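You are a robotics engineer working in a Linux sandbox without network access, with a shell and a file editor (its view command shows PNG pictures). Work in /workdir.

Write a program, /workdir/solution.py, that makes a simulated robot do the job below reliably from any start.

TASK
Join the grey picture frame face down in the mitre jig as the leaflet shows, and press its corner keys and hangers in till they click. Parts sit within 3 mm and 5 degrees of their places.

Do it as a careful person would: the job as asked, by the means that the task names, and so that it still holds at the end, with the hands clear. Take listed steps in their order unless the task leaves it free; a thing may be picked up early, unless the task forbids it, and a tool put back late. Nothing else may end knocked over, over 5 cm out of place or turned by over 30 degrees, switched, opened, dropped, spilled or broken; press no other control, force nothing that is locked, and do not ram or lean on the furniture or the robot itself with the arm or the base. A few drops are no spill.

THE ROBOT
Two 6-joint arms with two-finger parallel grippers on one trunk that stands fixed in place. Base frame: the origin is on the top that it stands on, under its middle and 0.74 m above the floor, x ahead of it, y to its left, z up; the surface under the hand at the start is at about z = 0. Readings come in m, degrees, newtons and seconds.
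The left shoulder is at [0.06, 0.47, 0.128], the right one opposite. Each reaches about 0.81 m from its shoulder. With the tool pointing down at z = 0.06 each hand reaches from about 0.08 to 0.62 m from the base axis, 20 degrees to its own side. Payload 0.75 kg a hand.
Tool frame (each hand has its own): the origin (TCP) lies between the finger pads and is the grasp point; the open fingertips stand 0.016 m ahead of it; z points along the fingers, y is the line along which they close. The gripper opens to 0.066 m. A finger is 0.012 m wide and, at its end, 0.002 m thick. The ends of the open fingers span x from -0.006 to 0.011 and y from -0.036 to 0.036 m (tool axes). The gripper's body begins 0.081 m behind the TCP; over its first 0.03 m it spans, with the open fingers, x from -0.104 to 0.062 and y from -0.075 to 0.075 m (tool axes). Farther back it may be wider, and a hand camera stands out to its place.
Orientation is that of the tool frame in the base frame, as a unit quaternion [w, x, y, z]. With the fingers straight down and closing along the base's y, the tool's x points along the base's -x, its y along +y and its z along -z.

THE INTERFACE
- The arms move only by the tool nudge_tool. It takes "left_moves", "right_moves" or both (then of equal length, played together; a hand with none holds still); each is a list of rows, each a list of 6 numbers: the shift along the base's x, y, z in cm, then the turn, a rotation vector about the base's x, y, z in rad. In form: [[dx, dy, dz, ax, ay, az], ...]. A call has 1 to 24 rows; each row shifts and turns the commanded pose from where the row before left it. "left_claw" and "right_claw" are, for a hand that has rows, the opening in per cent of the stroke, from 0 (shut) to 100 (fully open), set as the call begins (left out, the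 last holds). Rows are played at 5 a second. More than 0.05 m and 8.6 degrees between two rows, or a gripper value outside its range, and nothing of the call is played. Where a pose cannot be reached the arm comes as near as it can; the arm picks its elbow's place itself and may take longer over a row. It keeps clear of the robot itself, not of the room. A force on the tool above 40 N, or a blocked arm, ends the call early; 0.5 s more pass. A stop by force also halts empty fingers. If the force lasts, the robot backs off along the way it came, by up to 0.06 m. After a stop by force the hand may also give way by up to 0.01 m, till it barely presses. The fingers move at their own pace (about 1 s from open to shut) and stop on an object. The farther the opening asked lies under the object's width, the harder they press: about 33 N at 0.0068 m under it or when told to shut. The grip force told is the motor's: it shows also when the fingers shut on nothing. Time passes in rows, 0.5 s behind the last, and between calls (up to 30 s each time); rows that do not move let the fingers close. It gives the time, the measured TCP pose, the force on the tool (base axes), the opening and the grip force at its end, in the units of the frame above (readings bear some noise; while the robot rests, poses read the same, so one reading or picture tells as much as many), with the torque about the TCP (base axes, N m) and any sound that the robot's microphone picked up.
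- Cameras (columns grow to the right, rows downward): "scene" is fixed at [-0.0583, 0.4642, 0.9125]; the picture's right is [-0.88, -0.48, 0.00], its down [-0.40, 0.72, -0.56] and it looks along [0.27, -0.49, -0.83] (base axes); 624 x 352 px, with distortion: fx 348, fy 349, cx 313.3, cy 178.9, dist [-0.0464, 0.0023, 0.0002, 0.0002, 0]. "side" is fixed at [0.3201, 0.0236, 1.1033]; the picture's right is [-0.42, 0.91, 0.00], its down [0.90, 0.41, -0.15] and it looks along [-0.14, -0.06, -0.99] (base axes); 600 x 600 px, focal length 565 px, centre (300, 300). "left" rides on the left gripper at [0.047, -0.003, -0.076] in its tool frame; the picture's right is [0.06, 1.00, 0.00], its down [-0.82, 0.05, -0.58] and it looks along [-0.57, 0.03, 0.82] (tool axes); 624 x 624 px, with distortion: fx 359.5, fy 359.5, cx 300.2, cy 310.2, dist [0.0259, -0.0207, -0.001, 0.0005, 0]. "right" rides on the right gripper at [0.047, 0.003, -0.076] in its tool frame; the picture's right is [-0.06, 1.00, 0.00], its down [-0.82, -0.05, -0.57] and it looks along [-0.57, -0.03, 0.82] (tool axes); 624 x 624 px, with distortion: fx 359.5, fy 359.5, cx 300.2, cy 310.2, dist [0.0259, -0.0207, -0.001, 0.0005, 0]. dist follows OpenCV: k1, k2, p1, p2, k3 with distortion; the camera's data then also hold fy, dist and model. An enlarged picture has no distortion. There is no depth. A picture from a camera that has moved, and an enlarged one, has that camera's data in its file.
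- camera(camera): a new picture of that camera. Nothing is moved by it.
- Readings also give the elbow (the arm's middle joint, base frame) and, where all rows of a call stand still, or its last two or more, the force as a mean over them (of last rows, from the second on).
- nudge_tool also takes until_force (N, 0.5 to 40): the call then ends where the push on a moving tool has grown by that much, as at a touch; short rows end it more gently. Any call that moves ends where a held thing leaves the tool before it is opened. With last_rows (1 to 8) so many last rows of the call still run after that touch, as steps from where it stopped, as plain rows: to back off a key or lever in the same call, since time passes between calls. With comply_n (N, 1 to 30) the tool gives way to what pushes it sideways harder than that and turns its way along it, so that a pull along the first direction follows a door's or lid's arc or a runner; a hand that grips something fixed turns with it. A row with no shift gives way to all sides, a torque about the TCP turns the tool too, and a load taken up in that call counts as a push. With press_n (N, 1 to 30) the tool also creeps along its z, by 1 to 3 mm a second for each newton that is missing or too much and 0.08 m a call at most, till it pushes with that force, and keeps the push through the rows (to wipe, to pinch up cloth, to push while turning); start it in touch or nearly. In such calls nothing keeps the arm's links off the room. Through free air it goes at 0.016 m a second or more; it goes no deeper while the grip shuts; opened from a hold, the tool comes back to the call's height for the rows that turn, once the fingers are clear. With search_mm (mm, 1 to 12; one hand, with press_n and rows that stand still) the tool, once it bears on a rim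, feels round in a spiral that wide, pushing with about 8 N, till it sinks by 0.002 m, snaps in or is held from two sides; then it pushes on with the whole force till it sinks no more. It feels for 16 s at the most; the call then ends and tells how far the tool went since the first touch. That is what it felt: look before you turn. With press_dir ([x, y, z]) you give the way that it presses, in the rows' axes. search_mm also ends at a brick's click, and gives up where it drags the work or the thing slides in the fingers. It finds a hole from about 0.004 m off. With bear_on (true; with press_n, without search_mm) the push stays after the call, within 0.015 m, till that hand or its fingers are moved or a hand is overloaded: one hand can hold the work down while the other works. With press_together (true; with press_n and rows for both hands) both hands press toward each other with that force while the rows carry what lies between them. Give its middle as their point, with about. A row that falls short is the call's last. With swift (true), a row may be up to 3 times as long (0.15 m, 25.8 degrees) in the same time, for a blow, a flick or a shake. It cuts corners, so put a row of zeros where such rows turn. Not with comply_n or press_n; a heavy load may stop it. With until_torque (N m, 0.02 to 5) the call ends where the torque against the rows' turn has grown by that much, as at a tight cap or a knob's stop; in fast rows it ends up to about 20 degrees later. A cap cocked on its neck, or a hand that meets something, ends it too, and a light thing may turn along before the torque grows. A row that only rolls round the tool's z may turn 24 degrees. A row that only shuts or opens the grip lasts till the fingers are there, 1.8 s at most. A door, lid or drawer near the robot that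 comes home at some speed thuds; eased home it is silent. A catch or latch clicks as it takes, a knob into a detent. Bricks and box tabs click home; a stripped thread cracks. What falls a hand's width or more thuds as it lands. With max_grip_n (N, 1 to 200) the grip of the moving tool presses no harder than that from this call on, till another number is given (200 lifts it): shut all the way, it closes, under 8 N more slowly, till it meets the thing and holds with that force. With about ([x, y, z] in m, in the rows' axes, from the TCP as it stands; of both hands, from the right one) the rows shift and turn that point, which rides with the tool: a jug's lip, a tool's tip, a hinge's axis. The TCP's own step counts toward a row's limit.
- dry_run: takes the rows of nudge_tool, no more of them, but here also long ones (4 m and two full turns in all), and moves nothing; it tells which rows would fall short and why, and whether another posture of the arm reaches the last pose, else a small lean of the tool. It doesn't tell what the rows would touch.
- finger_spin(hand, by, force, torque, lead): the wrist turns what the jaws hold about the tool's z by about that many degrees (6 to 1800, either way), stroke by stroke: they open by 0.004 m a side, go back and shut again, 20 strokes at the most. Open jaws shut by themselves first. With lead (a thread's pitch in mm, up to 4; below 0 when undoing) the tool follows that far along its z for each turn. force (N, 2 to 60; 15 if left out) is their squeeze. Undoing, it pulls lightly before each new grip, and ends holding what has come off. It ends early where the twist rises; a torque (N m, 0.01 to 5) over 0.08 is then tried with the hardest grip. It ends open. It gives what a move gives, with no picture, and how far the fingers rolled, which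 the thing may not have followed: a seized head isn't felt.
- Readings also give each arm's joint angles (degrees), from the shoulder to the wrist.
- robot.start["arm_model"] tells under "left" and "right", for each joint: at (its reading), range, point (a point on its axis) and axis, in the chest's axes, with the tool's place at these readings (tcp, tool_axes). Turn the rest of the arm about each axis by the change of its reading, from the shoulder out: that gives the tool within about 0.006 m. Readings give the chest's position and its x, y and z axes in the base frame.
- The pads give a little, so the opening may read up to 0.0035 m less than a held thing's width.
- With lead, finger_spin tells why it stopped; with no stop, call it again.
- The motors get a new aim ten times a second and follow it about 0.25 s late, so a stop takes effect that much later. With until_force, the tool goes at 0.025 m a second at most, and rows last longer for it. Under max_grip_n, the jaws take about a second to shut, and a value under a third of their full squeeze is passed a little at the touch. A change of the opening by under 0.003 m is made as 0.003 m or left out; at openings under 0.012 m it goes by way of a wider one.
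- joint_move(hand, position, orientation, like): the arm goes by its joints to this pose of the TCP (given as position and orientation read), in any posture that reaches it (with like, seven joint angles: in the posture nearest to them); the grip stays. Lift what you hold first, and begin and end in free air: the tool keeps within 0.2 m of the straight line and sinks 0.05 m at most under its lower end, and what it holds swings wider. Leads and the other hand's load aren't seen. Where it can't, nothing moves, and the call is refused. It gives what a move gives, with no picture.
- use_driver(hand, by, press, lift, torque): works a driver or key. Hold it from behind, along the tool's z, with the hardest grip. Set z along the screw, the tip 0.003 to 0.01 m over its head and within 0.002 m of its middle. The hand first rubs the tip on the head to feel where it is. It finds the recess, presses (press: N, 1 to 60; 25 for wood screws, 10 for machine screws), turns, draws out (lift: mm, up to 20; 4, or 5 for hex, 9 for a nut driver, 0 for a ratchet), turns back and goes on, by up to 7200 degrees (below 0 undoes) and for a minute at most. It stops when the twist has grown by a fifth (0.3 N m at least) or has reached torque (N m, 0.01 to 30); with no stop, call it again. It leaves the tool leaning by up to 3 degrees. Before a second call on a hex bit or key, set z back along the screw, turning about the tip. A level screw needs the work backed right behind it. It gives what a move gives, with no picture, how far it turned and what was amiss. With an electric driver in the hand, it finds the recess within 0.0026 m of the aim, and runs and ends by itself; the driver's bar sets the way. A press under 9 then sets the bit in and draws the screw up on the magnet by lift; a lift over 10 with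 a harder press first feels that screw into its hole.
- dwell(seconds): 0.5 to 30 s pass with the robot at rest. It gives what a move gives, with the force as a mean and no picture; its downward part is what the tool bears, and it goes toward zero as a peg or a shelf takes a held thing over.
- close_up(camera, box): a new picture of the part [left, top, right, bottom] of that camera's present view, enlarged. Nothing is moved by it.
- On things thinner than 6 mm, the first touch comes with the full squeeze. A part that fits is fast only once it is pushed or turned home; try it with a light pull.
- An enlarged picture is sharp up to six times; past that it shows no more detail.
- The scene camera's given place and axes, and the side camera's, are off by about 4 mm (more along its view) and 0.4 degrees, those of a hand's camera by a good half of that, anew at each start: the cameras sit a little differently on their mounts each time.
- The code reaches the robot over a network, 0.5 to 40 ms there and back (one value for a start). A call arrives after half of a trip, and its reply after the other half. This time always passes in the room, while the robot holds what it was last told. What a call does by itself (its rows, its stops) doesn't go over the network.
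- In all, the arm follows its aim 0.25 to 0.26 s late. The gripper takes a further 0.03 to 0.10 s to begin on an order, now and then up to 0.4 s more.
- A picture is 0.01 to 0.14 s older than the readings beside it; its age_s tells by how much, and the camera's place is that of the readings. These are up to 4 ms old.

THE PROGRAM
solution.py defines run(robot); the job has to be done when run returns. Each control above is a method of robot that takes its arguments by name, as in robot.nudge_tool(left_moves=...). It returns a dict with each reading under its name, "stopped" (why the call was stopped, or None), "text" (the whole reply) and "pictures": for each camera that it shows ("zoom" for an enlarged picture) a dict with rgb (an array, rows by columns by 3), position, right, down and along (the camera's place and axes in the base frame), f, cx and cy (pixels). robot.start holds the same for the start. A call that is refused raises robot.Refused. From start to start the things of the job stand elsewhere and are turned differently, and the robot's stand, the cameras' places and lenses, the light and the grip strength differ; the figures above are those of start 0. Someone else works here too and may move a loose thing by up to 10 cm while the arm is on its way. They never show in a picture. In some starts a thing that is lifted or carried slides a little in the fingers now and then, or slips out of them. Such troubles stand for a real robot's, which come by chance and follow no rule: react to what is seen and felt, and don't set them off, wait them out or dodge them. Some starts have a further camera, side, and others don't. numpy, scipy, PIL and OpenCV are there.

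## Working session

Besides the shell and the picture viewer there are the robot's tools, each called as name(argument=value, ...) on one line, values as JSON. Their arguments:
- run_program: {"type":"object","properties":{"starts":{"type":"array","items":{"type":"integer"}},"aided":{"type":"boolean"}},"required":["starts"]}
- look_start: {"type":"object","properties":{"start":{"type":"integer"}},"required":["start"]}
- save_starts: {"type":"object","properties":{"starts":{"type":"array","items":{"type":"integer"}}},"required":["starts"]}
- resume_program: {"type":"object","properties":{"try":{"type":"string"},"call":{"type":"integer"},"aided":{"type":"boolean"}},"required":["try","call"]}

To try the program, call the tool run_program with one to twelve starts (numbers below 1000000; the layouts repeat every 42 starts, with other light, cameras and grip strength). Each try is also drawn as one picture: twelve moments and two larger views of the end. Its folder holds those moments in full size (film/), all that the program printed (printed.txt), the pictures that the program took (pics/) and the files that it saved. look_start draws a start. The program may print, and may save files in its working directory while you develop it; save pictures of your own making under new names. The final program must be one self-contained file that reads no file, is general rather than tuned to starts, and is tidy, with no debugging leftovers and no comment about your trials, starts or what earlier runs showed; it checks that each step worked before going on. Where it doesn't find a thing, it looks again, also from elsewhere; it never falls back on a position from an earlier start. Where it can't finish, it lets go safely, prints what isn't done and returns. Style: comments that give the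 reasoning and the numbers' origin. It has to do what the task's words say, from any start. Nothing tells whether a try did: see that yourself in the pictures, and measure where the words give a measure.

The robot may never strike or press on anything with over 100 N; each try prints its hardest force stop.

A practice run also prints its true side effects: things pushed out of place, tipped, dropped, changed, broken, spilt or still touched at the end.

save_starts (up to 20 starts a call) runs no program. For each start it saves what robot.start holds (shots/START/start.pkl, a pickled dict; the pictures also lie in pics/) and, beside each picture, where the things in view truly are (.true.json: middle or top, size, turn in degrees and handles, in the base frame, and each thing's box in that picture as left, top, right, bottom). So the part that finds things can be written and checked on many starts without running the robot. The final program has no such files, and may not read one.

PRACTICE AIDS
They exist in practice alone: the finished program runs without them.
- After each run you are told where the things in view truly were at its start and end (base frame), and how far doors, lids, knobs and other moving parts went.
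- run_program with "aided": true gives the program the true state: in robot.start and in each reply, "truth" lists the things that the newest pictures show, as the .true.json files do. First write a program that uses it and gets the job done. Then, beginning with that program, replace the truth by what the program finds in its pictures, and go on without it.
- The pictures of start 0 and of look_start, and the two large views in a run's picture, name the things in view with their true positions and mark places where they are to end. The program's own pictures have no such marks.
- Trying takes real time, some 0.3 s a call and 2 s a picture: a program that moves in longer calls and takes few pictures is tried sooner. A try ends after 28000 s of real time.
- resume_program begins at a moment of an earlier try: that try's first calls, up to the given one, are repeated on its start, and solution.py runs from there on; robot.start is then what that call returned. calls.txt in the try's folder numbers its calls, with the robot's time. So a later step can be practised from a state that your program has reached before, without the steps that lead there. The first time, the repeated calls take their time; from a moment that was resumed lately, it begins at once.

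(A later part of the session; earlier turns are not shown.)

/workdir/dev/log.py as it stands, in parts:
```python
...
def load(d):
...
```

```bash
cd /workdir && cat src/60_bench.py src/70_planning.py; cat dev/head.py dev/e_job.py dev/log.py dev/v.py
```

```text
# ----------------------------------------------------------------------------- what stands where

class Kind:
    """How to search for one sort of thing.

    height (mm) is that of the plane on which its outline is drawn; rolls are the ways that it can
    rest, as turns about its own x; doubt is how far (mm, degrees) a guess may be off."""

    def __init__(self, name, colour, height, shapes, yaws, doubt, rolls=(0,)):
        self.name, self.colour, self.height, self.shapes, self.doubt = name, colour, height * MM, shapes, doubt
        self.attitudes = [about(X, roll * DEG) for roll in rolls]
        self.rests = [(shape, pose(-(R @ shape.middle) * [1, 1, 0], R)) for shape in shapes
                      for R in (about(Z, yaw * DEG) @ attitude for yaw in yaws for attitude in self.attitudes)]


SQUARE = range(-28, 29, 4)
JIGS = Kind("jig", "orange", 25, [JIG], SQUARE, (10, 4))
BOARDS = Kind("board", "wood", 6, [MOULDING_BOARD, FITTINGS_BOARD], SQUARE, (10, 4))
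LENGTHS = Kind("moulding", "grey", 20, [MOULDINGS[1][1], MOULDINGS[3][1]], range(0, 360, 5), ((4, 4, 4), (1.5, 1.5, 3)))
KEYS = Kind("corner key", "white", 18, [KEY], range(0, 360, 15), ((4, 4, 5), (14, 14, 12)))
HANGERS = Kind("hanger", "brass", 10, [HANGER], range(0, 360, 15), ((4, 4, 4), (10, 6, 10)), (90, 180, 0))


class Thing:
    """Something on the table at the pose T; for a part in the fingers, T is in the hand's frame."""

    def __init__(self, kind, shape, T, cov=None):
        self.kind, self.shape, self.T, self.cov = kind, shape, T, cov

    @property
    def middle(self):
        return apply(self.T, self.shape.middle)


def level_doubt(shape, T, doubt):
    """The covariance of a pose that is unsure along and about the room's axes, at the shape's middle."""
    return spread(*map(np.asarray, doubt), pose(shape.middle, T[:3, :3].T))


class Bench:
    """All that is known of the things on the table, kept up to date from the hands' cameras."""

    def __init__(self, robot):
        self.robot = robot
        self.calibration = Calibration({side: Chain(robot.start, side) for side in MOUNTS})
        self.arms = [Arm(robot, side, self.calibration) for side in MOUNTS]
        self.landmarks, self.parts = [], []
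        self.hints = []  # parts that were glimpsed, but not well enough to be sure of them
        # Until the leaflet is found, all the room that it might take up is kept clear.
        self.fixed = [(STANDS, np.eye(4)), *((LEAFLET, placed(420, y, 0)) for y in (-200, 200))]

    @property
    def jig(self):
        return next((thing for thing in self.landmarks if thing.kind is JIGS), None)

    def relief(self, but=None):
        return Relief([*self.fixed, *((t.shape, t.T) for t in self.landmarks + self.parts if t is not but)])

    def covers(self, view, but=None):
        """What may hide a thing, in the camera's frame."""
        back, arm = inv(view.pose), view.arm
        return [(t.shape, arm.tips @ t.T if t is arm.load else back @ t.T)
                for t in (*self.landmarks, *self.parts, arm.load) if t and t is not but]

    def calibrate(self, view):
        """Corrects the arm's errors by the landmarks in the picture."""
        calibration, side = self.calibration, view.arm.side
        calibration.move(side, view.q)
        for landmark in self.landmarks:
            view.pose = view.arm.camera(view.q)
            expected = calibration.expect(side, view.q, landmark)
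            fit = fit_edges(view, landmark.shape, *expected[:2], self.covers(view, landmark),
                            view.mask(landmark.kind.colour))
            say('    landmark', landmark.kind.name, '%.2f %d' % (fit.score, fit.count), difference(fit.T, expected[0]) / np.r_[[MM] * 3, [DEG] * 3])  #DBG
            if fit.score > 0.5:
                calibration.correct(expected, fit)
        view.pose = view.arm.camera(view.q)
        for landmark in self.landmarks:
            landmark.T = calibration.landmark(landmark)

    def measure(self, view, thing, cov):
        """Fits a thing to the picture; the fit also tells how its colour matches and how much is seen."""
        covers, colour = self.covers(view, thing), thing.kind.colour
        fit = fit_edges(view, thing.shape, inv(view.pose) @ thing.T, cov, covers, view.mask(colour))
        fit.match, fit.share = outline_match(view, thing.shape, fit.T, colour, covers)
        return fit

    def discover(self, view, kind):
        """Gives the things of a kind that the picture may show where nothing of their colour is known."""
        free = view.valid.astype(np.float32)
        known = [(t.shape, t.T) for t in self.landmarks + self.parts if t.kind is kind]
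        for shape, T in known + self.fixed * (kind.colour != "wood"):
            free[view.silhouette(shape.solids, inv(view.pose) @ T, 4)] = 0
        misses = itertools.count()
        for _ in range(6):
            rivals = []
            for shape, T in guesses(view, kind.colour, kind.height, kind.rests, free):
                thing = Thing(kind, shape, T)
                if not rivals or norm(thing.middle - rivals[0].middle) < 0.4 * shape.radius and all(
                        shape is not other.shape or angle(inv(T) @ other.T) > 22 * DEG for other in rivals):
                    rivals.append(thing)
                if len(rivals) == 2 + 2 * len(kind.attitudes):
                    break
            if not rivals:
                return
            relief = self.relief()
            for thing in rivals:
                if kind not in (JIGS, BOARDS):
                    thing.T = shifted(thing.T, -Z * relief.clearance(thing.T, thing.shape.points, 0))
                thing.fit = self.measure(view, thing, level_doubt(thing.shape, thing.T, kind.doubt))
            best = max(rivals, key=lambda t: (t.fit.score + t.fit.match - 0.6) * t.fit.count ** 0.25)
            for shape, T in (best.shape, best.fit.T), (rivals[0].shape, inv(view.pose) @ rivals[0].T):
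                free[view.silhouette(shape.solids, T, 3)] = 0
            best.T, best.cov = view.pose @ best.fit.T, best.fit.cov
            say('    found', kind.name, best.middle / MM, ' '.join('%.2f/%.2f/%.2f%s' % (t.fit.score, t.fit.match, t.fit.share, '*' * (t is best)) for t in rivals))  #DBG
            if best.fit.score + best.fit.match > 0.9:
                yield best
            elif next(misses):
                return

    def find_landmarks(self, view):
        for kind in JIGS, BOARDS:
            missing = [shape for shape in kind.shapes if all(shape is not t.shape for t in self.landmarks)]
            for thing in itertools.islice(self.discover(view, kind), len(missing)):
                if thing.shape in missing and thing.fit.score > 0.55 and min(thing.fit.match, thing.fit.share) > 0.5:
                    missing.remove(thing.shape)
                    self.calibration.add(thing, thing.T)
                    thing.T = self.calibration.landmark(thing)
                    self.landmarks.append(thing)
                    self.calibrate(view)

    def find_leaflet(self, views):
        """It leans, so it has no footprint to match; its edges are tried at each place in all pictures."""
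        places = pose(GRID[175:265:2, 195:425:3].reshape(-1, 3), about(Z, np.radians([[-3], [0], [3]]))).reshape(-1, 4, 4)
        edge, score = LEAFLET.points[::11], 0
        for view in views:
            signed = (2 * view.mask("white") - 1) * view.valid
            for step in 4 * MM, 12 * MM:
                inside, outside = (sample(signed, view.project(apply(inv(view.pose) @ places, edge + way)))
                                   for way in np.multiply.outer((step, -step), unit(LEAFLET.middle - edge)))
                score += np.minimum(inside, -outside).clip(0).sum(1)
        say('    leaflet', places[score.argmax(), :2, 3] / MM, score.max())  #DBG
        if score.max() > 25:
            self.fixed[1:] = [(LEAFLET, places[score.argmax()])]

    def track(self, view):
        """Refits the known parts, forgets those that have gone, and looks for new ones."""
        for part in list(self.parts):
            covers = self.covers(view, part)
            if outline_match(view, part.shape, inv(view.pose) @ part.T, part.kind.colour, covers)[1] > 0.15:
                # The arms' errors differ the more, the farther apart two pictures are taken.
                way = difference(view.pose, part.view.pose)
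                doubt = min(1 + 15 * norm(way[:3]) + 3 * norm(way[3:]), 4)
                fit = self.measure(view, part, part.cov + level_doubt(part.shape, part.T, (doubt, 0.5 * doubt)))
                say('    track', part.kind.name, part.middle / MM, '%.2f/%.2f/%.2f' % (fit.score, fit.match, fit.share), difference(view.pose @ fit.T, part.T) / np.r_[[MM] * 3, [DEG] * 3])  #DBG
                if fit.score > 0.5 and fit.match > 0.3:
                    part.T, part.cov, part.view = view.pose @ fit.T, fit.cov, view
                elif fit.share > 0.4 and fit.score + fit.match < 0.75:
                    self.forget(part)
        for kind in () if view.arm.load else (LENGTHS, KEYS, HANGERS):
            for part in self.discover(view, kind):
                shape = identify(view, part.shape, part.fit.T) if kind is LENGTHS else part.shape
                if shape and part.fit.score > 0.55 and part.fit.match > 0.45 and part.fit.share > 0.7:
                    part.shape, part.view = shape, view
                    self.parts = [p for p in self.parts if kind is not LENGTHS or p.shape is not shape] + [part]
                else:
                    self.hints.append(part)

    def forget(self, part):
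        self.parts.remove(part)
        self.hints.append(part)

    def picture(self, arm):
        return self.robot.camera(camera=arm.side)["pictures"][arm.side]

    def look(self, arm):
        view = arm.view(self.picture(arm))
        if arm.load:
            self.measure_load(view)
        self.calibrate(view)
        self.track(view)
        debug(self, view)  #DBG
        return view

    def measure_load(self, view):
        """The jaws square a part up along their y, but it may slide and swing between them."""
        arm, load = view.arm, view.arm.load
        for doubt in np.array([[(3, 1, 3), (3, 6, 3)], [(10, 1, 8), (5, 18, 5)]]):
            fit = fit_edges(view, load.shape, arm.tips @ load.T, spread(*doubt, inv(load.T)),
                            mask=view.mask(load.kind.colour))
            say('    load %.2f %d' % (fit.score, fit.count), difference(inv(arm.tips) @ fit.T, load.T) / np.r_[[MM] * 3, [DEG] * 3])  #DBG
            if fit.score > 0.5:
                load.T = inv(arm.tips) @ fit.T
                return


# ----------------------------------------------------------------------------- choosing grasps

def holds(places, leans):
    """Hand poses at places whose y is the line of closing: leaning about that line, either way round."""
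    return np.array([place @ pose(rotation=about(Y, lean * DEG) @ about(Z, turn) @ DOWN)
                     for place in places for lean in leans for turn in (0, np.pi)])


# For each kind: the width between the jaws, and the hand's poses in the part's frame.
# A moulding is taken low enough to catch the lip of its rebate, a key across either arm, and a
# hanger by its ends: one that lies on its side comes upright as the hand leans the other way.
GRASPS = {LENGTHS: (28 * MM, holds([placed(x, 0, -13) for x in (0, -20, 20, -50, 50)], range(-30, 31, 15))),
          KEYS: (14 * MM, holds([placed(28, 7, 3.5), placed(7, 28, 3.5, 90)], range(-30, 31, 15))),
          HANGERS: (42 * MM, holds([placed(0, 0, 4.2, 90)], range(0, 360, 5)))}
# A fitting is pressed with a fingertip over each pin: the opening for that, and the hand's poses.
PRESSES = {KEYS: (33.5 * MM, holds([placed(19.5, 19.5, 9, 45)], range(-20, 21, 10))),
           HANGERS: (30.5 * MM, holds([placed(0, 0, 8.3, 90)], range(-20, 21, 10)))}
# How much wider than the part the jaws open: by choice, and where there is little room.
WIDE, NARROW = 16 * MM, 8 * MM


def effort(bench, relief, hands, opening):
    """For each arm and hand pose, a cost for leaning, for a strained posture and for little room."""
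    slant = np.arccos(np.clip(-hands[:, 2, 2], -1, 1))
    cost = np.full((len(bench.arms), len(hands)), np.inf)
    upright = slant < 56 * DEG
    cost[:, upright] = [2 * arm.chain.strain(arm.joints(hands[upright])) for arm in bench.arms]
    cost += (slant / (35 * DEG)) ** 2
    tips, rest = hand_points(opening)
    possible = np.flatnonzero(np.isfinite(cost).any(0))
    for index in np.array_split(possible, 1 + len(possible) // 2000):
        # A fingertip that may brush something is a poor choice, but sometimes the only one.
        for margin, penalty in (6, 0.6), (2, 3), (0, 12):
            cost[:, index] += penalty * np.clip(-relief.clearance(hands[index], tips, margin) / (2 * MM), 0, 1)
        # Level with the leaflet and behind it stand low things that have nothing to do with the job.
        points = apply(hands[index], rest)
        below = np.maximum(relief.under(points, 8), 25 * MM * (points[..., 0] > bench.fixed[-1][1][0, 3]))
        room = (points[..., 2] - below).min(-1)
        cost[:, index] += np.where(room > 4 * MM, (8 * MM / np.maximum(room, MM)) ** 2, np.inf)
    return cost


def resting_places(bench, relief, kind, shape):
    """Level, free places round the jig where a part can be put down to be taken anew."""
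    spots = apply(bench.jig.T, np.multiply(box(range(-160, 81, 40), range(-340, 341, 40), [0]), MM))
    for roll, yaw in itertools.product((90, -90) if kind is HANGERS else (0,), range(0, 360, 30)):
        R = about(X, roll * DEG)
        corners = (shape.corners - shape.middle) @ R.T
        x, y = (np.linspace(-half, half, 2 + int(half / (4 * MM))) for half in corners.max(0)[:2] + 10 * MM)
        heights = relief.under(spots[:, None] + np.array(box(x, y, [0])) @ about(Z, yaw * DEG).T, 4)
        level = np.ptp(heights, axis=1) < 0.5 * MM
        R = about(Z, yaw * DEG) @ R
        yield from pose(spots[level] + np.outer(heights[level, 0] - corners[:, 2].min(), Z) - R @ shape.middle, R)


class Route:
    """The easiest way for a part to one of the goals: directly, or put down in between for another
    grasp or for the other arm."""

    RELAY = 4  # the cost of one more pick and place

    def __init__(self, bench, kind, shape, goals):
        self.bench, (self.width, self.grasps) = bench, GRASPS[kind]
        self.relief = bench.relief()
        self.places = np.array([*goals, *resting_places(bench, self.relief, kind, shape)])
        table = effort(bench, self.relief, (self.places[:, None] @ self.grasps).reshape(-1, 4, 4), self.width + NARROW)
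        table = table.reshape(len(bench.arms), len(self.places), -1)
        # A long part held off its middle swings, and so does one held by a leaning hand.
        self.hold = (kind is LENGTHS) * (self.grasps[:, 0, 3] / (35 * MM)) ** 2
        self.left = np.where(np.arange(len(self.places)) < len(goals), 0, np.inf)
        for _ in range(4):
            self.onward = (table + self.left[:, None]).min(1) + self.hold
            self.left = np.minimum(self.left, (table + self.onward[:, None]).min((0, 2)) + self.RELAY)

    def start(self, part, failed, chosen=None):
        """The cost of the whole way, and the numbers of the arm, the grasp and the opening to begin with.

        It shuns hand poses that have failed, and stays with what was chosen unless that is clearly worse."""
        hands, relief = part.T @ self.grasps, self.bench.relief(but=part)
        cost = np.stack([effort(self.bench, relief, hands, self.width + room) + self.onward + extra
                         for room, extra in ((WIDE, 0), (NARROW, 1.2))], -1)
        for hand in failed:
            cost += 5 * np.exp(-(norm((hands - hand)[:, :3, 3]) / 0.015) ** 2
                               - (norm((hands - hand)[:, :3, 0]) / 0.4) ** 2)[:, None]
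        if chosen:
            cost[chosen] -= 1
        return cost.min(), np.unravel_index(cost.argmin(), cost.shape)

    def end(self, arm):
        """The number of the place to which the part goes, held as it now is."""
        cost = effort(self.bench, self.relief, self.places @ inv(arm.load.T), self.width + NARROW)
        cost = cost[self.bench.arms.index(arm)] + self.left
        if not np.isfinite(cost.min()):
            raise Trouble(f"there is no place for the {arm.load.kind.name} as it is held")
        return cost.argmin()
import pickle as _pickle, time as _time, os as _os, traceback as _tb
REC=None
def say(*a):
    with open('say.txt','a') as f: print(*a,file=f)
def hear(r):
    k=[x for x in r if 'sound' in x or 'hear' in x or 'microphone' in x]
    if k or r['stopped']: say('      #%d'%REC.n,{x:r[x] for x in k},r['stopped'])
def stage(job):
    say('== stage #%d t=%.0f wall %.0f'%(REC.n,REC.last['time_s'],_time.time()-REC.t0),[s.name for s in job.unfinished()[0]])
def debug(bench,view):
    im=np.clip(view.rgb[:,:,::-1]*1.25,0,255).astype('u1'); arm=view.arm; back=inv(view.pose); sc=1.5
    im=cv2.resize(im,None,fx=sc,fy=sc,interpolation=cv2.INTER_CUBIC)
    for t in bench.landmarks+bench.parts+[arm.load]*bool(arm.load):
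        T=arm.tips@t.T if t is arm.load else back@t.T
        idx,px,n=visible_edges(view,t.shape,T,bench.covers(view,t))
        col=(0,255,0) if t is arm.load else (255,255,0) if t in bench.landmarks else (255,0,255) if getattr(t,'view',None) is view else (0,0,255)
        for u in (px+0.5)*sc-0.5: cv2.circle(im,(int(round(u[0]*16)),int(round(u[1]*16))),9,col,-1,cv2.LINE_AA,4)
    n=getattr(view,'n',REC.n); cv2.putText(im,'%d %s'%(n,arm.side),(4,20),0,0.7,(0,255,255),1)
    _os.makedirs('v',exist_ok=True); k=len(_os.listdir('v')); cv2.imwrite('v/%04d_%03d.jpg'%(n,k),im,[cv2.IMWRITE_JPEG_QUALITY,88])
    say('    picture #%d'%n,arm.side,'tips',arm.hand()[:3,3]/MM)
    tr=REC.truth
    if tr and bench.jig and view.q is arm.q:
        jig=[t for t in REC.first if t['name']=='mitre jig']
        off=np.r_[bench.jig.T[:2,3]-jig[0]['centre'][:2],0] if jig else np.zeros(3)
        for t in bench.parts+[arm.load]*bool(arm.load):
            T=arm.hand()@t.T if t is arm.load else t.T; m=apply(T,t.shape.middle)-off
            if t is not arm.load and (t.view is not view or norm(m-arm.hand()[:3,3])>.07): continue
            c=[u for u in tr if u['name'].endswith(t.kind.name)]
            if c:
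                u=min(c,key=lambda u:norm(m-u['centre'])); yaw=(np.degrees(np.arctan2(T[1,0],T[0,0]))-u['yaw']+90)%180-90
                say('      truth','LOAD' if t is arm.load else '',u['name'],np.array(u['centre'])/MM,u['yaw'],u['tilt'],'err',(m-u['centre'])/MM,'dyaw %.1f tilt %.1f'%(yaw,np.degrees(np.arccos(np.clip(T[2,2],-1,1)))))
class Recorder:
    def __init__(s,robot):
        global REC
        REC=s; s.r=robot; s.start=robot.start; s.Refused=robot.Refused; s.f=open('log.pkl','wb'); s.n=0; s.w('start',{},robot.start); s.last=robot.start; s.first=s.truth=robot.start.get('truth'); s.t0=_time.time()
    def w(s,name,kw,r):
        d=dict(r); d['pictures']={c:dict(p,rgb=cv2.imencode('.png',p['rgb'],[cv2.IMWRITE_PNG_COMPRESSION,1])[1]) for c,p in (r.get('pictures') or {}).items()}
        _pickle.dump((name,kw,d),s.f); s.f.flush()
    def __getattr__(s,name):
        def call(**kw):
            r=getattr(s.r,name)(**kw); s.n+=1; s.w(name,kw,r)
            if 'time_s' in r: s.last=r
            if r.get('truth'): s.truth=r['truth']
            return r
        return call
np.set_printoptions(precision=1,suppress=True,linewidth=190,floatmode='fixed')
def run(robot):
    try: Job(Recorder(robot)).work()
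    except Exception: say(_tb.format_exc()); print(_tb.format_exc()[-600:])
import pickle,cv2
def load(d):
    L=[]
    with open(d+'/log.pkl','rb') as f:
        while True:
            try: name,kw,r=pickle.load(f)
            except (EOFError,pickle.UnpicklingError): break
            for p in r['pictures'].values(): p['rgb']=cv2.imdecode(p['rgb'],1)
            L.append((name,kw,r))
    return L
import sys,glob,cv2
from dbg import sheet
d='/workdir/runs/'+sys.argv[1]; F=sorted(glob.glob(d+'/v/*.jpg')); sel=[]
for a in sys.argv[2:]:
    if '-' in a: lo,hi=map(int,a.split('-')); sel+=[f for f in F if lo<=int(f[-12:-8])<=hi]
    else: sel+=[f for f in F if int(f[-12:-8])==int(a)]
ims=[cv2.imread(f) for f in sel][:12]; n=len(ims); cols=1 if n==1 else 2 if n in(2,4) else 3 if n<=6 else 4
s=min(1,1500/(cols*936)); sheet([cv2.resize(i,None,fx=s,fy=s,interpolation=cv2.INTER_AREA) for i in ims],cols)
```

View /workdir/start0/pics/000_side.png

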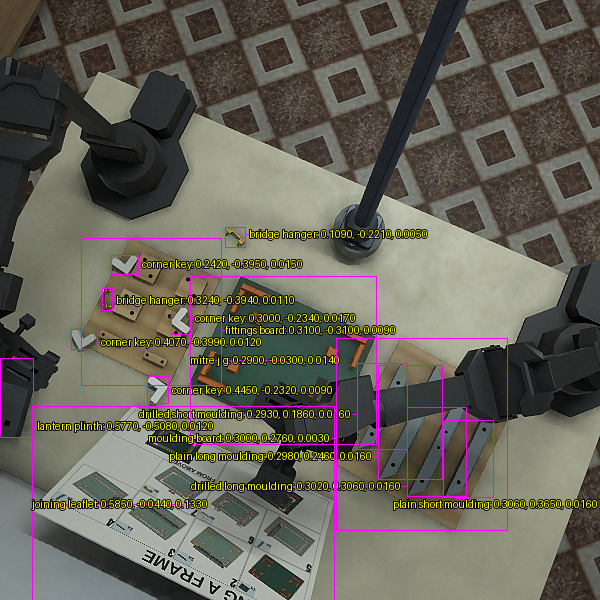

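```bash
cd /workdir && ls runs | tail -30 | tr '\n' ' '; cat dev/t_lead.py dev/t_lead2.py; grep -n "settle\|stage\|TROUBLE\|laid" runs/013_start0/say.txt | head -70
```

```text
002_start1 005_start1 006_start1 007_start0 007_start2 007_start5 008_start9 009_start3 009_start4 010_start0 011_start0 012_start1 012_start12 012_start13 012_start16 012_start2 012_start20 012_start3 012_start35 012_start37 012_start4 012_start5 012_start7 013_start0 013_start1 013_start3 from dbg import *
import log,sys
exec(source(40)); np.set_printoptions(precision=2,suppress=True,linewidth=190,floatmode='fixed',sign=' ')
def trace(d,h):
    L=log.load('/workdir/runs/'+d); ch=Chain(L[0][2],h)
    def tool(r): q=r[h+'_orientation']; return pose(r[h+'_position'],Rotation.from_quat([*q[1:],q[0]]).as_matrix())
    C=tool(L[0][2]); out=[]
    for n,(name,kw,r) in enumerate(L):
        if name=='nudge_tool' and h+'_moves' in kw:
            for row in kw[h+'_moves']: C=pose(C[:3,3]+np.array(row[:3])/100,rot(row[3:])@C[:3,:3])
            if r['stopped']: C=tool(r)
            out.append((n,ch.joints(C),ch.joints(tool(r)),np.array(r[h+'_contact_force']),len(kw[h+'_moves']),tool(r)))
    return out,ch
if __name__=='__main__':
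    T,ch=trace(sys.argv[1],sys.argv[2]); lo,hi=map(int,sys.argv[3:5])
    for a,b in zip(T,T[1:]):
        if lo<=b[0]<=hi: print(b[0],b[4],'q',(b[2]/DEG)[[0,1,2,4]].round(),'dcmd',(b[1]-a[1])/DEG,'dq',(b[2]-a[2])/DEG,'lead',(b[1]-b[2])/DEG)
from t_lead import *
d,h=sys.argv[1:3]; lo,hi=map(int,sys.argv[3:5])
L=log.load('/workdir/runs/'+d); T,ch=trace(d,h); rows=[]
def jac(q):
    A=ch.forward(q); return np.array([np.r_[(B-A)[:3,3],rotvec(B[:3,:3]@A[:3,:3].T)] for B in ch.forward(q+1e-5*np.eye(6))]).T/1e-5
for a,b in zip(T,T[1:]):
    r=L[b[0]][2]; tau=-jac(b[2]).T@np.r_[r[h+'_contact_force'],r[h+'_ft_torque']]
    A,B=ch.forward(a[1]),ch.forward(b[1]); dc=(B-A)[:3,3]/MM; dm=(b[5]-a[5])[:3,3]/MM
    out=unit((b[5][:3,3]-ch.shoulder)*[1,1,0]); F=np.array([out,np.cross(Z,out),Z])
    if lo<=b[0]<=hi: print(b[0],'dt %.1f'%(r['time_s']-L[a[0]][2]['time_s']),'cmd',F@dc,'moved',F@dm,'lead',F@(B-b[5])[:3,3]/MM,'tau',tau[[0,1,2,4]],'leadq',((b[1]-b[2])/DEG)[[1,2,4]])
114:== stage #18 t=28 wall 51 ['drilled long moulding']
125:      settle 0 [ 0.3 -2.4 20.2  3.4  0.2  1.5] [-0.2  0.8 -0.5 -0.2 -0.3 -0.2] 0.0 [-4.0  3.6  3.7]
126:      settle 1 [-1.9 -1.5 -1.8  0.9 -0.4  0.2] [ 0.2  0.6  0.5 -0.2 -0.3  0.2] 1.8 [ 1.4 -2.0  6.0]
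127:      settle 2 [-0.2 -1.3 -1.3 -0.0 -0.1 -0.1] [-0.0 -1.0  0.3 -0.2 -0.3 -0.1] 2.1 [10.1 -5.9 -3.5]
137:      settle 0 [-3.2 -1.4 14.7  1.2 -0.3  0.1] [-0.0 -1.0  0.3 -0.2 -0.3 -0.1] 0.0 [10.1 -5.9 -3.5]
138:      settle 1 [-0.2 -1.2 -1.8  0.1 -0.4  0.1] [-0.0  0.6  0.4 -0.1 -0.3  0.0] 0.1 [ 1.6 -1.7  5.0]
139:      settle 2 [-0.1 -0.4  0.4 -0.1 -0.5  0.1] [-0.2  0.7 -0.5  0.1  0.2 -0.2] 0.9 [-8.8  5.8 -1.0]
159:      settle 0 [ 0.3  1.2 -2.7 -0.5  0.5 -0.0] [-0.2  1.0 -0.5 -0.2 -0.3 -0.2] 0.0 [-11.7  18.6  -1.2]
160:      settle 1 [-1.0  0.4  4.0 -0.7  0.9 -0.2] [-0.2  0.7  0.4 -0.2 -0.3  0.2] 0.9 [ 2.7 -5.2  4.8]
161:      settle 2 [ 0.2  0.7 -3.2 -0.8  0.9  0.4] [-0.2  0.6  0.4 -0.1 -0.3 -0.0] 2.3 [-12.6  18.7  -3.0]
162:      settle 3 [ 1.0  0.2 -0.4 -0.4  1.2  0.4] [-0.0  0.4  0.5 -0.2 -0.3 -0.2] 3.0 [ 3.9 -4.7  4.2]
163:      settle 4 [ 0.4  0.9  0.1 -0.6  0.8 -0.0] [ 0.1  0.5  0.1 -0.2  0.2 -0.2] 3.0 [ 2.1 -4.0  4.1]
171:      settle 0 [ 0.3  0.6 -6.7 -0.7  0.8  0.0] [ 0.1  0.5  0.1 -0.2  0.2 -0.2] 0.0 [ 2.1 -4.0  4.1]
172:      settle 1 [-1.8  0.4  5.2 -0.6  0.7  0.3] [-0.0  0.4 -0.3 -0.1  0.3 -0.2] 0.2 [ 6.0 -8.4  3.9]
173:      settle 2 [-2.2 -0.3  5.4 -0.6  1.0  0.3] [-0.2  0.5 -0.5  0.2  0.3 -0.2] 5.9 [-6.4  9.7 -3.1]
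174:      settle 3 [ 1.5  0.2 -2.8 -0.4  0.7 -0.2] [-0.1  0.4  0.3  0.0 -0.3  0.2] 5.9 [-9.7 14.4 -4.8]
175:      settle 4 [ 0.9  0.9 -1.3 -0.1  0.8  0.3] [-0.1  0.4  0.5  0.2 -0.3  0.0] 4.2 [ 6.6 -8.1  2.4]
176:      settle 0 [ 0.8  0.9 -9.3 -0.1  0.8  0.3] [-0.1  0.4  0.5  0.2 -0.3  0.0] 0.0 [ 6.6 -8.1  2.4]
177:      settle 1 [ 0.2  0.1 -1.5 -0.0  0.6 -0.2] [-0.0  0.4  0.5 -0.2 -0.3  0.2] 1.2 [ 7.0 -9.1  4.7]
178:      settle 2 [-0.2 -0.5  2.0 -0.0  0.4 -0.2] [-0.0  0.5 -0.1 -0.1  0.3  0.2] 1.2 [ 10.3 -16.8   6.7]
179:      settle 0 [-0.3 -0.5 -6.5 -0.0  0.4 -0.2] [-0.0  0.5 -0.1 -0.1  0.3  0.2] 0.0 [ 10.3 -16.8   6.7]
180:      settle 1 [-0.3 -0.5 -6.1  0.5 -0.4 -0.0] [-0.0  1.2  0.3 -0.1 -0.3  0.2] 0.7 [ 7.1 -8.1 13.6]
181:      settle 2 [-0.3 -0.4 -5.9  0.7 -0.5  0.0] [-0.0  1.3  0.5 -0.2 -0.3  0.2] 5.5 [ 2.3 -1.0 16.0]
182:      settle 3 [ 0.1 -0.1 -5.5  1.2 -1.6 -0.2] [-0.0  1.3 -0.0 -0.0  0.1  0.2] 13.5 [ 1.2  1.6 21.2]
189:  laid [1.7 5.2 3.9]
190:TROUBLE the drilled long moulding does not go down in the jig
191:== stage #49 t=83 wall 108 ['drilled long moulding']
200:      settle 0 [ -4.6   0.6 -10.8   0.3  -0.4  -0.1] [ 0.1  1.3 -0.5  0.2  0.3 -0.2] 0.0 [-13.5  19.0  -3.4]
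201:      settle 1 [-2.2 -1.3  2.0 -0.2  0.4 -0.2] [-0.1  1.3 -0.5  0.1  0.3 -0.0] 3.1 [-9.4 15.8  0.1]
202:      settle 2 [ 2.1  0.6  0.4  0.3 -0.4  0.2] [-0.1  1.0 -0.0  0.1 -0.1 -0.0] 3.1 [-10.6  17.2  -1.2]
203:      settle 3 [ 0.6  0.1  0.5  0.0 -0.0 -0.3] [-0.1  1.0  0.0  0.2  0.3  0.0] 2.9 [-13.0  19.9  -2.7]
211:      settle 0 [ 1.0  0.1 -6.6  0.2 -0.3 -0.3] [-0.1  1.0  0.0  0.2  0.3  0.0] 0.0 [-13.0  19.9  -2.7]
212:      settle 1 [ 0.2  0.7 -1.3  0.3  0.1  0.2] [-0.1  1.3 -0.1  0.1  0.3 -0.0] 2.1 [ 2.0 -1.9  5.4]
213:      settle 0 [ 0.2  0.7 -9.3  0.3  0.1  0.2] [-0.1  1.3 -0.1  0.1  0.3 -0.0] 0.0 [ 2.0 -1.9  5.4]
214:      settle 1 [-1.5 -0.3  2.7  0.2 -0.3  0.0] [-0.2  1.3 -0.4  0.0 -0.3 -0.2] 3.6 [ 10.1 -13.7  11.6]
215:      settle 2 [-3.3 -0.7  3.8  0.1  0.3  0.3] [-0.2  1.1 -0.5 -0.2 -0.1 -0.2] 2.3 [-0.4  2.9  2.1]
216:      settle 0 [-3.3 -0.6 -4.7  0.1  0.3  0.3] [-0.2  1.1 -0.5 -0.2 -0.1 -0.2] 0.0 [-0.4  2.9  2.1]
217:      settle 1 [-3.4 -0.4 -4.4  0.1  0.5  0.3] [-0.2  1.3 -0.2 -0.2 -0.3 -0.2] 5.4 [-5.2 15.7 11.5]
218:      settle 2 [-3.0  0.3 -4.4  0.1  0.2 -0.0] [-0.2  1.3 -0.4 -0.2 -0.3 -0.2] 10.6 [-3.2 12.6 18.0]
219:      settle 3 [ 0.5  1.4 -2.9  0.4 -0.5 -0.3] [-0.2  1.3 -0.2 -0.2 -0.2 -0.0] 12.2 [-4.2 14.6 21.2]
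226:  laid [0.3 3.8 3.1]
227:TROUBLE the drilled long moulding does not go down in the jig
228:== stage #65 t=101 wall 134 ['drilled long moulding']
237:      settle 0 [-4.9 -0.6 -8.3 -0.0  0.0 -0.5] [ 0.2  1.3 -0.5 -0.1  0.3  0.2] 0.0 [-14.0  20.5  -3.5]
238:      settle 1 [-1.3 -1.0  0.6 -0.2  0.4 -0.0] [-0.1  1.3 -0.5 -0.1  0.0  0.2] 0.8 [-11.1  17.6  -2.0]
239:      settle 2 [ 1.9  0.3 -0.6  0.0 -0.2  0.2] [-0.1  0.9  0.3 -0.0 -0.3  0.1] 1.6 [-13.5  21.9  -3.9]
240:      settle 3 [-2.5 -1.1  5.7 -0.2  1.1 -0.2] [-0.0  0.8 -0.3 -0.2  0.3  0.1] 1.0 [-6.7  9.8 -2.6]
241:      settle 4 [ 0.7 -0.5 -2.9 -0.3  0.3 -0.1] [ 0.2  0.8  0.1 -0.1 -0.3  0.2] 1.2 [-9.7 14.4 -1.7]
242:      settle 5 [ 0.2 -0.8  0.9 -0.3  0.3  0.3] [ 0.2  0.9  0.2 -0.1 -0.1  0.0] 1.6 [-1.5  0.7  0.4]
250:      settle 0 [-1.6 -0.7 -6.3 -0.4  0.5  0.2] [ 0.2  0.9  0.2 -0.1 -0.1  0.0] 0.0 [-1.5  0.7  0.4]
251:      settle 1 [-1.4 -0.1 -0.9 -0.2  0.4  0.1] [ 0.1  0.8  0.5 -0.2 -0.3  0.1] 1.9 [-0.2  1.4  3.1]
252:      settle 2 [ 1.0  0.7 -1.1 -0.3 -0.4 -0.1] [ 0.0  0.7  0.5  0.1 -0.3 -0.0] 3.3 [ 4.8 -5.3  4.0]
253:      settle 3 [-2.3 -1.1  4.9 -0.3  0.6 -0.3] [-0.2  0.7 -0.4  0.1  0.3  0.0] 3.7 [ 7.5 -8.8  3.7]
254:      settle 4 [-1.3 -0.9  1.3 -0.2  0.3  0.1] [-0.2  0.8 -0.5  0.2  0.3  0.1] 1.3 [-9.6 13.9 -2.6]
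255:      settle 0 [-1.3 -0.9 -6.7 -0.2  0.3  0.1] [-0.2  0.8 -0.5  0.2  0.3  0.1] 0.0 [-9.6 13.9 -2.6]
256:      settle 1 [-1.6 -0.3  2.8  0.1  0.1  0.6] [-0.2  0.7  0.1  0.2 -0.2 -0.2] 0.6 [ 8.7 -9.8  4.5]
257:      settle 2 [-1.5  0.2  2.4  0.2  0.1  0.2] [-0.2  0.8 -0.5  0.0  0.3 -0.2] 3.0 [-7.9 15.3 -2.6]
258:      settle 0 [-1.5  0.2 -6.1  0.2  0.1  0.2] [-0.2  0.8 -0.5  0.0  0.3 -0.2] 0.0 [-7.9 15.3 -2.6]
259:      settle 1 [-0.5  0.2 -5.3  0.5 -0.7  0.1] [-0.2  1.3  0.3 -0.2 -0.3 -0.2] 1.0 [  9.6 -12.0  11.4]
260:      settle 2 [-0.4  0.2 -5.1  0.9 -1.2 -0.0] [-0.1  1.3  0.4 -0.2 -0.3 -0.2] 6.5 [ 8.1 -8.2 14.6]
261:      settle 3 [-0.4  0.2 -4.9  1.0 -1.4 -0.0] [-0.2  1.3  0.5 -0.2 -0.3  0.2] 11.4 [ 5.0 -4.1 19.8]
268:  laid [0.7 4.3 3.6]
269:TROUBLE the drilled long moulding does not go down in the jig
270:== stage #85 t=125 wall 168 ['drilled long moulding']
280:      settle 0 [ -0.5  -1.0 -12.6  -0.2   0.1  -0.3] [-0.1  1.3 -0.5  0.2  0.3  0.2] 0.0 [-14.5  23.5  -3.9]
281:      settle 1 [-3.2 -1.9 10.2 -0.1  0.6 -0.1] [ 0.0  1.2  0.5  0.0 -0.3  0.2] 9.5 [  8.1 -10.3   4.1]
282:      settle 2 [ 2.6  1.2 -7.1  0.7 -0.6  0.4] [ 0.1  1.1 -0.5 -0.0 -0.3 -0.1] 2.3 [-14.8  22.8  -3.1]
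283:      settle 3 [-0.9 -1.7  2.2 -0.2  0.3  0.1] [ 0.2  0.9  0.5 -0.1 -0.3 -0.2] 1.6 [-5.8 10.7 -0.1]
284:      settle 4 [-0.2 -0.5  0.8 -0.1 -0.0 -0.2] [ 0.2  1.0 -0.5 -0.1 -0.1 -0.0] 3.1 [-11.1  15.5  -2.4]
292:      settle 0 [ 0.2 -0.5 -2.0 -1.1 -0.0 -0.6] [ 0.2  1.0 -0.5 -0.1 -0.1 -0.0] 0.0 [-11.1  15.5  -2.4]
```

```bash
cd /workdir/dev && python t_lead2.py 013_start0 left 32 100; python - <<'E'
import log
L=log.load('/workdir/runs/013_start0')
print(L[35][2]['text']); print(L[35][1]); print(L[35][2].keys())
E
```

```text
33 dt 1.5 cmd [-4.94 -1.05 -8.40] moved [-1.53 -0.01 -6.80] lead [ 2.40 -0.39 -4.26] tau [ 0.26  2.81  2.68  0.91] leadq [ 0.25  0.67 -1.54]
34 dt 1.4 cmd [ 2.97 -0.91  8.33] moved [ 1.41 -0.38  7.10] lead [ 3.96 -0.92 -3.03] tau [ 0.68 -2.84 -6.18 -4.11] leadq [ 0.16  0.65 -1.93]
35 dt 1.3 cmd [-0.94  0.22 -4.02] moved [ 0.33 -1.01 -2.70] lead [ 2.70  0.32 -4.35] tau [-0.53  2.47  2.52  0.95] leadq [-0.04  1.28 -2.31]
36 dt 1.3 cmd [-0.52  2.12 -0.65] moved [-0.19  1.05 -0.50] lead [ 2.37  1.39 -4.50] tau [ 0.20  2.36  2.17  0.70] leadq [ 0.14  0.92 -1.82]
38 dt 1.6 cmd [-0.72 -0.23 -8.44] moved [ -2.21   0.98 -11.80] lead [ 3.87  0.18 -1.14] tau [-0.46  2.74  3.64  1.81] leadq [ 0.07  0.47 -1.67]
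39 dt 1.3 cmd [ 2.39 -1.72  5.95] moved [-0.62 -0.44 -0.20] lead [ 6.88 -1.09  5.01] tau [ 0.24 -2.38 -3.71 -2.02] leadq [ 0.07 -0.69 -1.03]
40 dt 1.3 cmd [ 2.24 -0.90  5.22] moved [ 3.52 -1.52  8.10] lead [ 5.61 -0.45  2.14] tau [ 0.54 -3.68 -5.63 -3.19] leadq [-0.02  0.05 -1.61]
41 dt 1.4 cmd [-2.08  0.97 -4.03] moved [-0.21  0.82 -1.40] lead [ 3.74 -0.32 -0.49] tau [-0.84  1.74  3.02  1.69] leadq [-0.03  0.50 -1.64]
42 dt 1.3 cmd [-1.52 -1.31 -9.09] moved [-1.15 -0.36 -7.70] lead [ 3.36 -1.26 -1.88] tau [-0.77  3.44  4.34  2.19] leadq [ 0.02  0.72 -1.83]
43 dt 1.3 cmd [-0.22  0.00 -1.53] moved [-0.74 -0.26 -3.50] lead [ 3.88 -1.00  0.09] tau [-0.14  5.08  6.99  3.61] leadq [ 0.09  0.17 -1.28]
44 dt 1.4 cmd [-0.66 -0.01 -9.08] moved [-0.31  0.07 -0.30] lead [ 3.53 -1.08 -8.69] tau [-1.21  8.27  6.90  2.17] leadq [ 0.83  0.50 -1.99]
45 dt 1.3 cmd [-1.10 -0.15 -7.14] moved [-0.09  0.05 -0.10] lead [  2.52  -1.28 -15.73] tau [-0.90  8.95  5.44  0.66] leadq [ 1.01  1.62 -3.39]
46 dt 1.3 cmd [-0.07  0.20 -5.77] moved [ 0.05  0.09 -0.20] lead [  2.39  -1.17 -21.30] tau [-0.99 11.55  6.31  0.25] leadq [ 1.85  1.06 -3.03]
47 dt 1.3 cmd [ 0.24 -0.15 13.60] moved [ 0.03 -0.14  0.20] lead [ 2.60 -1.18 -7.90] tau [-0.17  0.02 -4.56 -3.43] leadq [ 0.77  0.43 -1.59]
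49 dt 1.8 cmd [  4.39   0.80  53.17] moved [  1.77   0.22  22.70] lead [ 5.22 -0.61 22.57] tau [-0.33 -4.74 -2.71 -0.13] leadq [-2.50  1.05 -2.13]
50 dt 1.5 cmd [-0.31  0.56 10.83] moved [ 0.07 -0.27 11.20] lead [  4.85   0.23  22.20] tau [-0.44 -3.75 -0.80  1.06] leadq [-2.44  0.97 -2.04]
51 dt 1.1 cmd [ -4.12   2.78 -31.87] moved [-3.10  2.22 -5.30] lead [ 3.82  0.77 -4.37] tau [ 0.96 -2.90 -6.35 -4.27] leadq [ 0.29  0.61 -1.87]
53 dt 1.6 cmd [  3.45  -5.38 -11.20] moved [  1.31  -2.88 -13.00] lead [ 5.96 -1.71 -2.58] tau [ 0.01 -1.64 -4.91 -3.99] leadq [ 0.44  0.04 -1.85]
54 dt 1.3 cmd [ 4.27  0.07  2.49] moved [ 4.53 -0.61  1.70] lead [ 5.71 -1.03 -1.79] tau [ 0.21 -2.41 -5.65 -4.30] leadq [ 0.17  0.43 -2.18]
55 dt 1.3 cmd [-3.11  0.52 -0.72] moved [-1.46  0.29 -0.10] lead [ 4.06 -0.80 -2.41] tau [ 0.53 -2.80 -6.29 -4.33] leadq [ 0.14  0.53 -1.81]
57 dt 1.6 cmd [-1.42  0.35 -9.85] moved [-0.21  0.82 -5.30] lead [ 2.85 -1.28 -6.95] tau [-0.43  3.00  2.11  0.38] leadq [ 0.59  0.46 -1.55]
58 dt 1.3 cmd [ -1.66  -1.20 -11.91] moved [ -2.09   0.21 -12.00] lead [ 3.28 -2.68 -6.87] tau [-0.92  7.76  7.80  3.31] leadq [ 0.75  0.18 -1.43]
59 dt 1.3 cmd [-0.10 -0.67  2.86] moved [-1.61  0.62 -1.20] lead [ 4.79 -3.98 -2.81] tau [-0.55  0.80 -0.19 -0.63] leadq [ 0.55 -0.17 -1.30]
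60 dt 1.4 cmd [ 3.05 -1.17 -6.52] moved [ 0.10  0.17 -0.30] lead [ 7.73 -5.32 -9.03] tau [-1.97  4.95 -0.72 -3.04] leadq [ 1.11  0.12 -2.81]
61 dt 1.3 cmd [ 2.83 -1.32 -4.41] moved [ 0.62  0.44  0.00] lead [  9.94  -7.09 -13.44] tau [-1.93  8.62  1.95 -2.51] leadq [ 1.68 -0.01 -3.57]
62 dt 1.3 cmd [ 2.19 -1.79 -4.38] moved [ 3.34 -0.84 -1.40] lead [  8.79  -8.02 -16.43] tau [-2.00 10.25  2.39 -2.86] leadq [ 1.90  0.12 -3.54]
63 dt 1.3 cmd [-5.49  3.97 10.07] moved [-0.02 -0.22  0.20] lead [ 3.32 -3.82 -6.55] tau [-1.50  2.58 -0.08 -1.08] leadq [ 0.65  0.34 -1.60]
65 dt 1.8 cmd [  2.49   1.19  52.36] moved [-0.22 -3.71 21.20] lead [  6.05   1.09  24.61] tau [-0.16 -4.52 -2.40  0.10] leadq [-2.49  0.55 -1.64]
66 dt 1.5 cmd [  2.07   0.31  15.73] moved [  3.50   0.02  16.70] lead [  4.62   1.38  23.64] tau [-0.02 -4.57 -2.71 -0.19] leadq [-2.80  1.34 -2.24]
67 dt 1.1 cmd [ -6.93   3.36 -36.18] moved [ -6.03   4.33 -10.40] lead [ 3.73  0.38 -2.14] tau [ 0.77 -3.14 -6.38 -4.58] leadq [ 0.16  0.35 -1.46]
69 dt 1.6 cmd [ 4.26 -5.36 -8.57] moved [ 2.97 -2.24 -9.00] lead [ 5.01 -2.72 -1.71] tau [ 0.29 -2.81 -5.60 -4.34] leadq [ 0.19  0.25 -1.73]
70 dt 1.3 cmd [ 2.61  0.14  0.77] moved [ 3.28 -0.55  1.30] lead [ 4.34 -2.03 -2.24] tau [ 0.18 -3.77 -6.80 -4.87] leadq [-0.13  0.98 -2.27]
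71 dt 1.3 cmd [-4.35  1.31 -2.24] moved [-4.27  1.04 -6.50] lead [ 4.27 -1.76  2.03] tau [ 0.40 -2.03 -3.21 -2.02] leadq [-0.30  0.46 -1.58]
72 dt 1.3 cmd [ 3.50  1.74  6.77] moved [ 2.97 -1.07  8.60] lead [ 4.80  1.06  0.19] tau [ 0.55 -2.19 -4.47 -3.50] leadq [-0.25  0.76 -2.09]
73 dt 1.4 cmd [-1.92  0.75 -5.20] moved [-0.58 -0.00 -3.80] lead [ 3.46  1.80 -1.20] tau [ 0.55  0.28 -0.04 -0.13] leadq [-0.22  0.93 -1.91]
75 dt 1.5 cmd [ 0.86 -0.53 -7.53] moved [ 0.34  0.38 -5.40] lead [ 3.98  0.89 -3.34] tau [-0.24  1.29  0.28 -0.60] leadq [-0.30  1.54 -2.77]
76 dt 1.4 cmd [ 1.14 -0.52 -0.85] moved [ 2.30 -0.44  0.30] lead [ 2.82  0.82 -4.49] tau [-0.79  2.53  2.58  1.14] leadq [-0.37  1.86 -2.80]
77 dt 1.3 cmd [-2.99 -2.15 -1.42] moved [-3.58  0.04 -6.10] lead [ 3.42 -1.37  0.19] tau [-1.15  2.99  3.81  2.25] leadq [-0.39  0.98 -1.93]
78 dt 1.3 cmd [ 2.70 -0.25  5.23] moved [ 0.96 -0.34  3.60] lead [ 5.16 -1.28  1.82] tau [ 0.68 -2.80 -4.77 -3.36] leadq [-0.27  0.49 -1.89]
79 dt 1.3 cmd [ -0.93   0.11 -11.63] moved [-0.04  0.72 -9.40] lead [ 4.26 -1.90 -0.41] tau [-1.34  3.56  4.41  2.46] leadq [-0.37  1.10 -2.36]
80 dt 1.4 cmd [ 2.41 -0.63  5.98] moved [ 0.29  0.29  0.40] lead [ 6.38 -2.82  5.16] tau [-0.55 -3.02 -5.03 -3.45] leadq [-0.35  0.04 -1.66]
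81 dt 1.3 cmd [ -1.40  -1.48 -10.99] moved [ 0.64 -0.50 -0.60] lead [ 4.35 -3.80 -5.22] tau [-1.00  7.47  6.93  2.78] leadq [ 0.23  0.92 -2.42]
82 dt 1.3 cmd [-0.71 -0.35 -6.03] moved [-0.14 -0.03 -0.10] lead [  3.78  -4.12 -11.15] tau [-1.40  9.02  7.06  2.14] leadq [ 0.79  0.98 -2.62]
83 dt 1.3 cmd [-0.62 -0.33 -5.61] moved [-0.09  0.05 -0.10] lead [  3.24  -4.50 -16.66] tau [-1.13 11.58  7.46  1.28] leadq [ 1.05  1.57 -3.39]
85 dt 1.8 cmd [  5.44   1.31  56.57] moved [ 2.50 -1.48 19.70] lead [ 6.19 -1.71 20.20] tau [ 0.52 -4.62 -2.98 -0.44] leadq [-2.33  1.12 -2.36]
86 dt 1.5 cmd [-0.47 -0.03 16.68] moved [ 0.23 -0.60 13.30] lead [ 5.50 -1.13 23.58] tau [ 0.03 -4.83 -2.78 -0.15] leadq [-2.58  0.95 -2.02]
87 dt 1.1 cmd [ -4.75   1.29 -31.70] moved [-2.48  1.12 -2.20] lead [ 3.21 -0.97 -5.92] tau [ 0.23 -3.46 -6.61 -5.14] leadq [-0.13  1.58 -2.54]
89 dt 1.6 cmd [ -1.59   0.53 -17.59] moved [ -2.92   0.57 -22.80] lead [ 4.54 -1.01 -0.71] tau [-1.03  3.04  3.92  2.28] leadq [-0.18  0.73 -2.03]
90 dt 1.3 cmd [  5.68   0.04  15.29] moved [ 6.38 -0.42 17.50] lead [ 3.84 -0.55 -2.92] tau [ 0.64 -3.12 -6.40 -5.04] leadq [-0.11  1.01 -2.13]
91 dt 1.4 cmd [ -6.54   0.81 -12.48] moved [-4.16 -0.56 -9.60] lead [ 1.47  0.82 -5.80] tau [-0.31 -0.56 -2.36 -2.03] leadq [-0.34  1.95 -2.44]
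92 dt 1.3 cmd [ 5.21  1.10  7.49] moved [ 1.13  0.73  1.50] lead [ 5.55  1.19  0.20] tau [ 1.03 -3.02 -5.24 -4.09] leadq [-0.25  0.74 -2.28]
94 dt 1.6 cmd [-2.98 -2.06 -7.21] moved [-1.73  0.80 -8.30] lead [ 4.31 -1.68  1.29] tau [-0.27  3.44  4.29  2.53] leadq [-0.33  0.60 -1.77]
95 dt 1.3 cmd [ 1.93 -0.56  6.33] moved [ 1.48 -0.06  8.00] lead [ 4.76 -2.18 -0.38] tau [-0.18 -2.05 -3.73 -2.92] leadq [-0.26  0.82 -2.16]
96 dt 1.3 cmd [-1.91 -0.98 -5.70] moved [-1.40 -1.38 -6.20] lead [ 4.25 -1.76  0.12] tau [ 0.08 -0.30 -0.95 -0.83] leadq [-0.43  1.03 -2.20]
97 dt 1.3 cmd [ 2.09  1.48  6.52] moved [ 2.50  1.07  6.20] lead [ 3.84 -1.36  0.44] tau [ 0.37 -3.71 -5.99 -4.22] leadq [-0.35  0.81 -1.85]
98 dt 1.4 cmd [ -2.44  -0.81 -13.63] moved [ -2.47   0.54 -13.20] lead [ 3.87 -2.72  0.00] tau [-0.64  3.28  4.02  2.29] leadq [-0.45  1.09 -2.17]
99 dt 1.3 cmd [ 2.28 -1.08  5.93] moved [ 0.07 -0.86  2.00] lead [ 6.08 -2.94  3.93] tau [-0.44 -1.20 -1.40 -0.96] leadq [-0.45  0.39 -1.98]
100 dt 1.3 cmd [ -1.38  -0.13 -11.97] moved [ 0.17 -0.10 -2.20] lead [ 4.52 -2.96 -5.84] tau [-0.65  8.55  7.70  3.14] leadq [ 0.00  1.39 -2.93]
time_s: 66.7
left_position: [0.363, -0.0358, 0.0598]
left_orientation: [0.082, 0.718, -0.684, 0.103]
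left_contact_force: [3.9, -4.7, 4.2]
left_mean force: [4.2, -5.12, 4.33]
left_ft_torque: [0.29, 0.33, -0.02]
left_opening: 0.0273
left_finger_force: 33.2
left_joint angles: [56.9, 42.6, 0.0, 58.2, 7.0, 65.5, 147.5]
left_elbow: [0.1949, 0.2631, 0.309]
right_position: [0.2658, -0.494, 0.2184]
right_orientation: [0.002, -0.031, 0.999, 0.02]
right_contact_force: [3.0, -1.1, 0.9]
right_mean force: [3.62, -0.07, 0.51]
right_ft_torque: [0.01, 0.06, 0.06]
right_opening: 0.0659
right_finger_force: 0.1
right_joint angles: [-8.9, -28.8, 0.0, 119.1, 2.3, 89.9, -12.5]
right_elbow: [-0.0308, -0.4561, 0.4199]
left joints allow a turn about the tool's z of: [320.0, -20.0]
chest position: [0.0, 0.0, 0.1281]
chest axes: [[1.0, 0.0, 0.0], [0.0, 1.0, 0.0], [0.0, 0.0, 1.0]]
{'left_moves': [[0.0035662789442836296, 0.08811279708071731, -0.23932127523423885, 0.004187654038303217, -0.0028174424820767577, 0.0045624719857899464], [-0.03254918177683086, 0.0037492017236531727, -0.16234289955539827, 0.0003397471137921781, -0.0013105103134869091, 0.0020196285810865633], [0.0, 0.0, 0.0, 0.0, 0.0, 0.0], [0.0, 0.0, 0.0, 0.0, 0.0, 0.0]]}
dict_keys(['stopped', 'text', 'time_s', 'left_position', 'left_orientation', 'left_contact_force', 'left_mean force', 'left_ft_torque', 'left_opening', 'left_finger_force', 'left_joint angles', 'left_elbow', 'right_position', 'right_orientation', 'right_contact_force', 'right_mean force', 'right_ft_torque', 'right_opening', 'right_finger_force', 'right_joint angles', 'right_elbow', "left joints allow a turn about the tool's z of", 'chest position', 'chest axes', 'truth', 'pictures'])
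```

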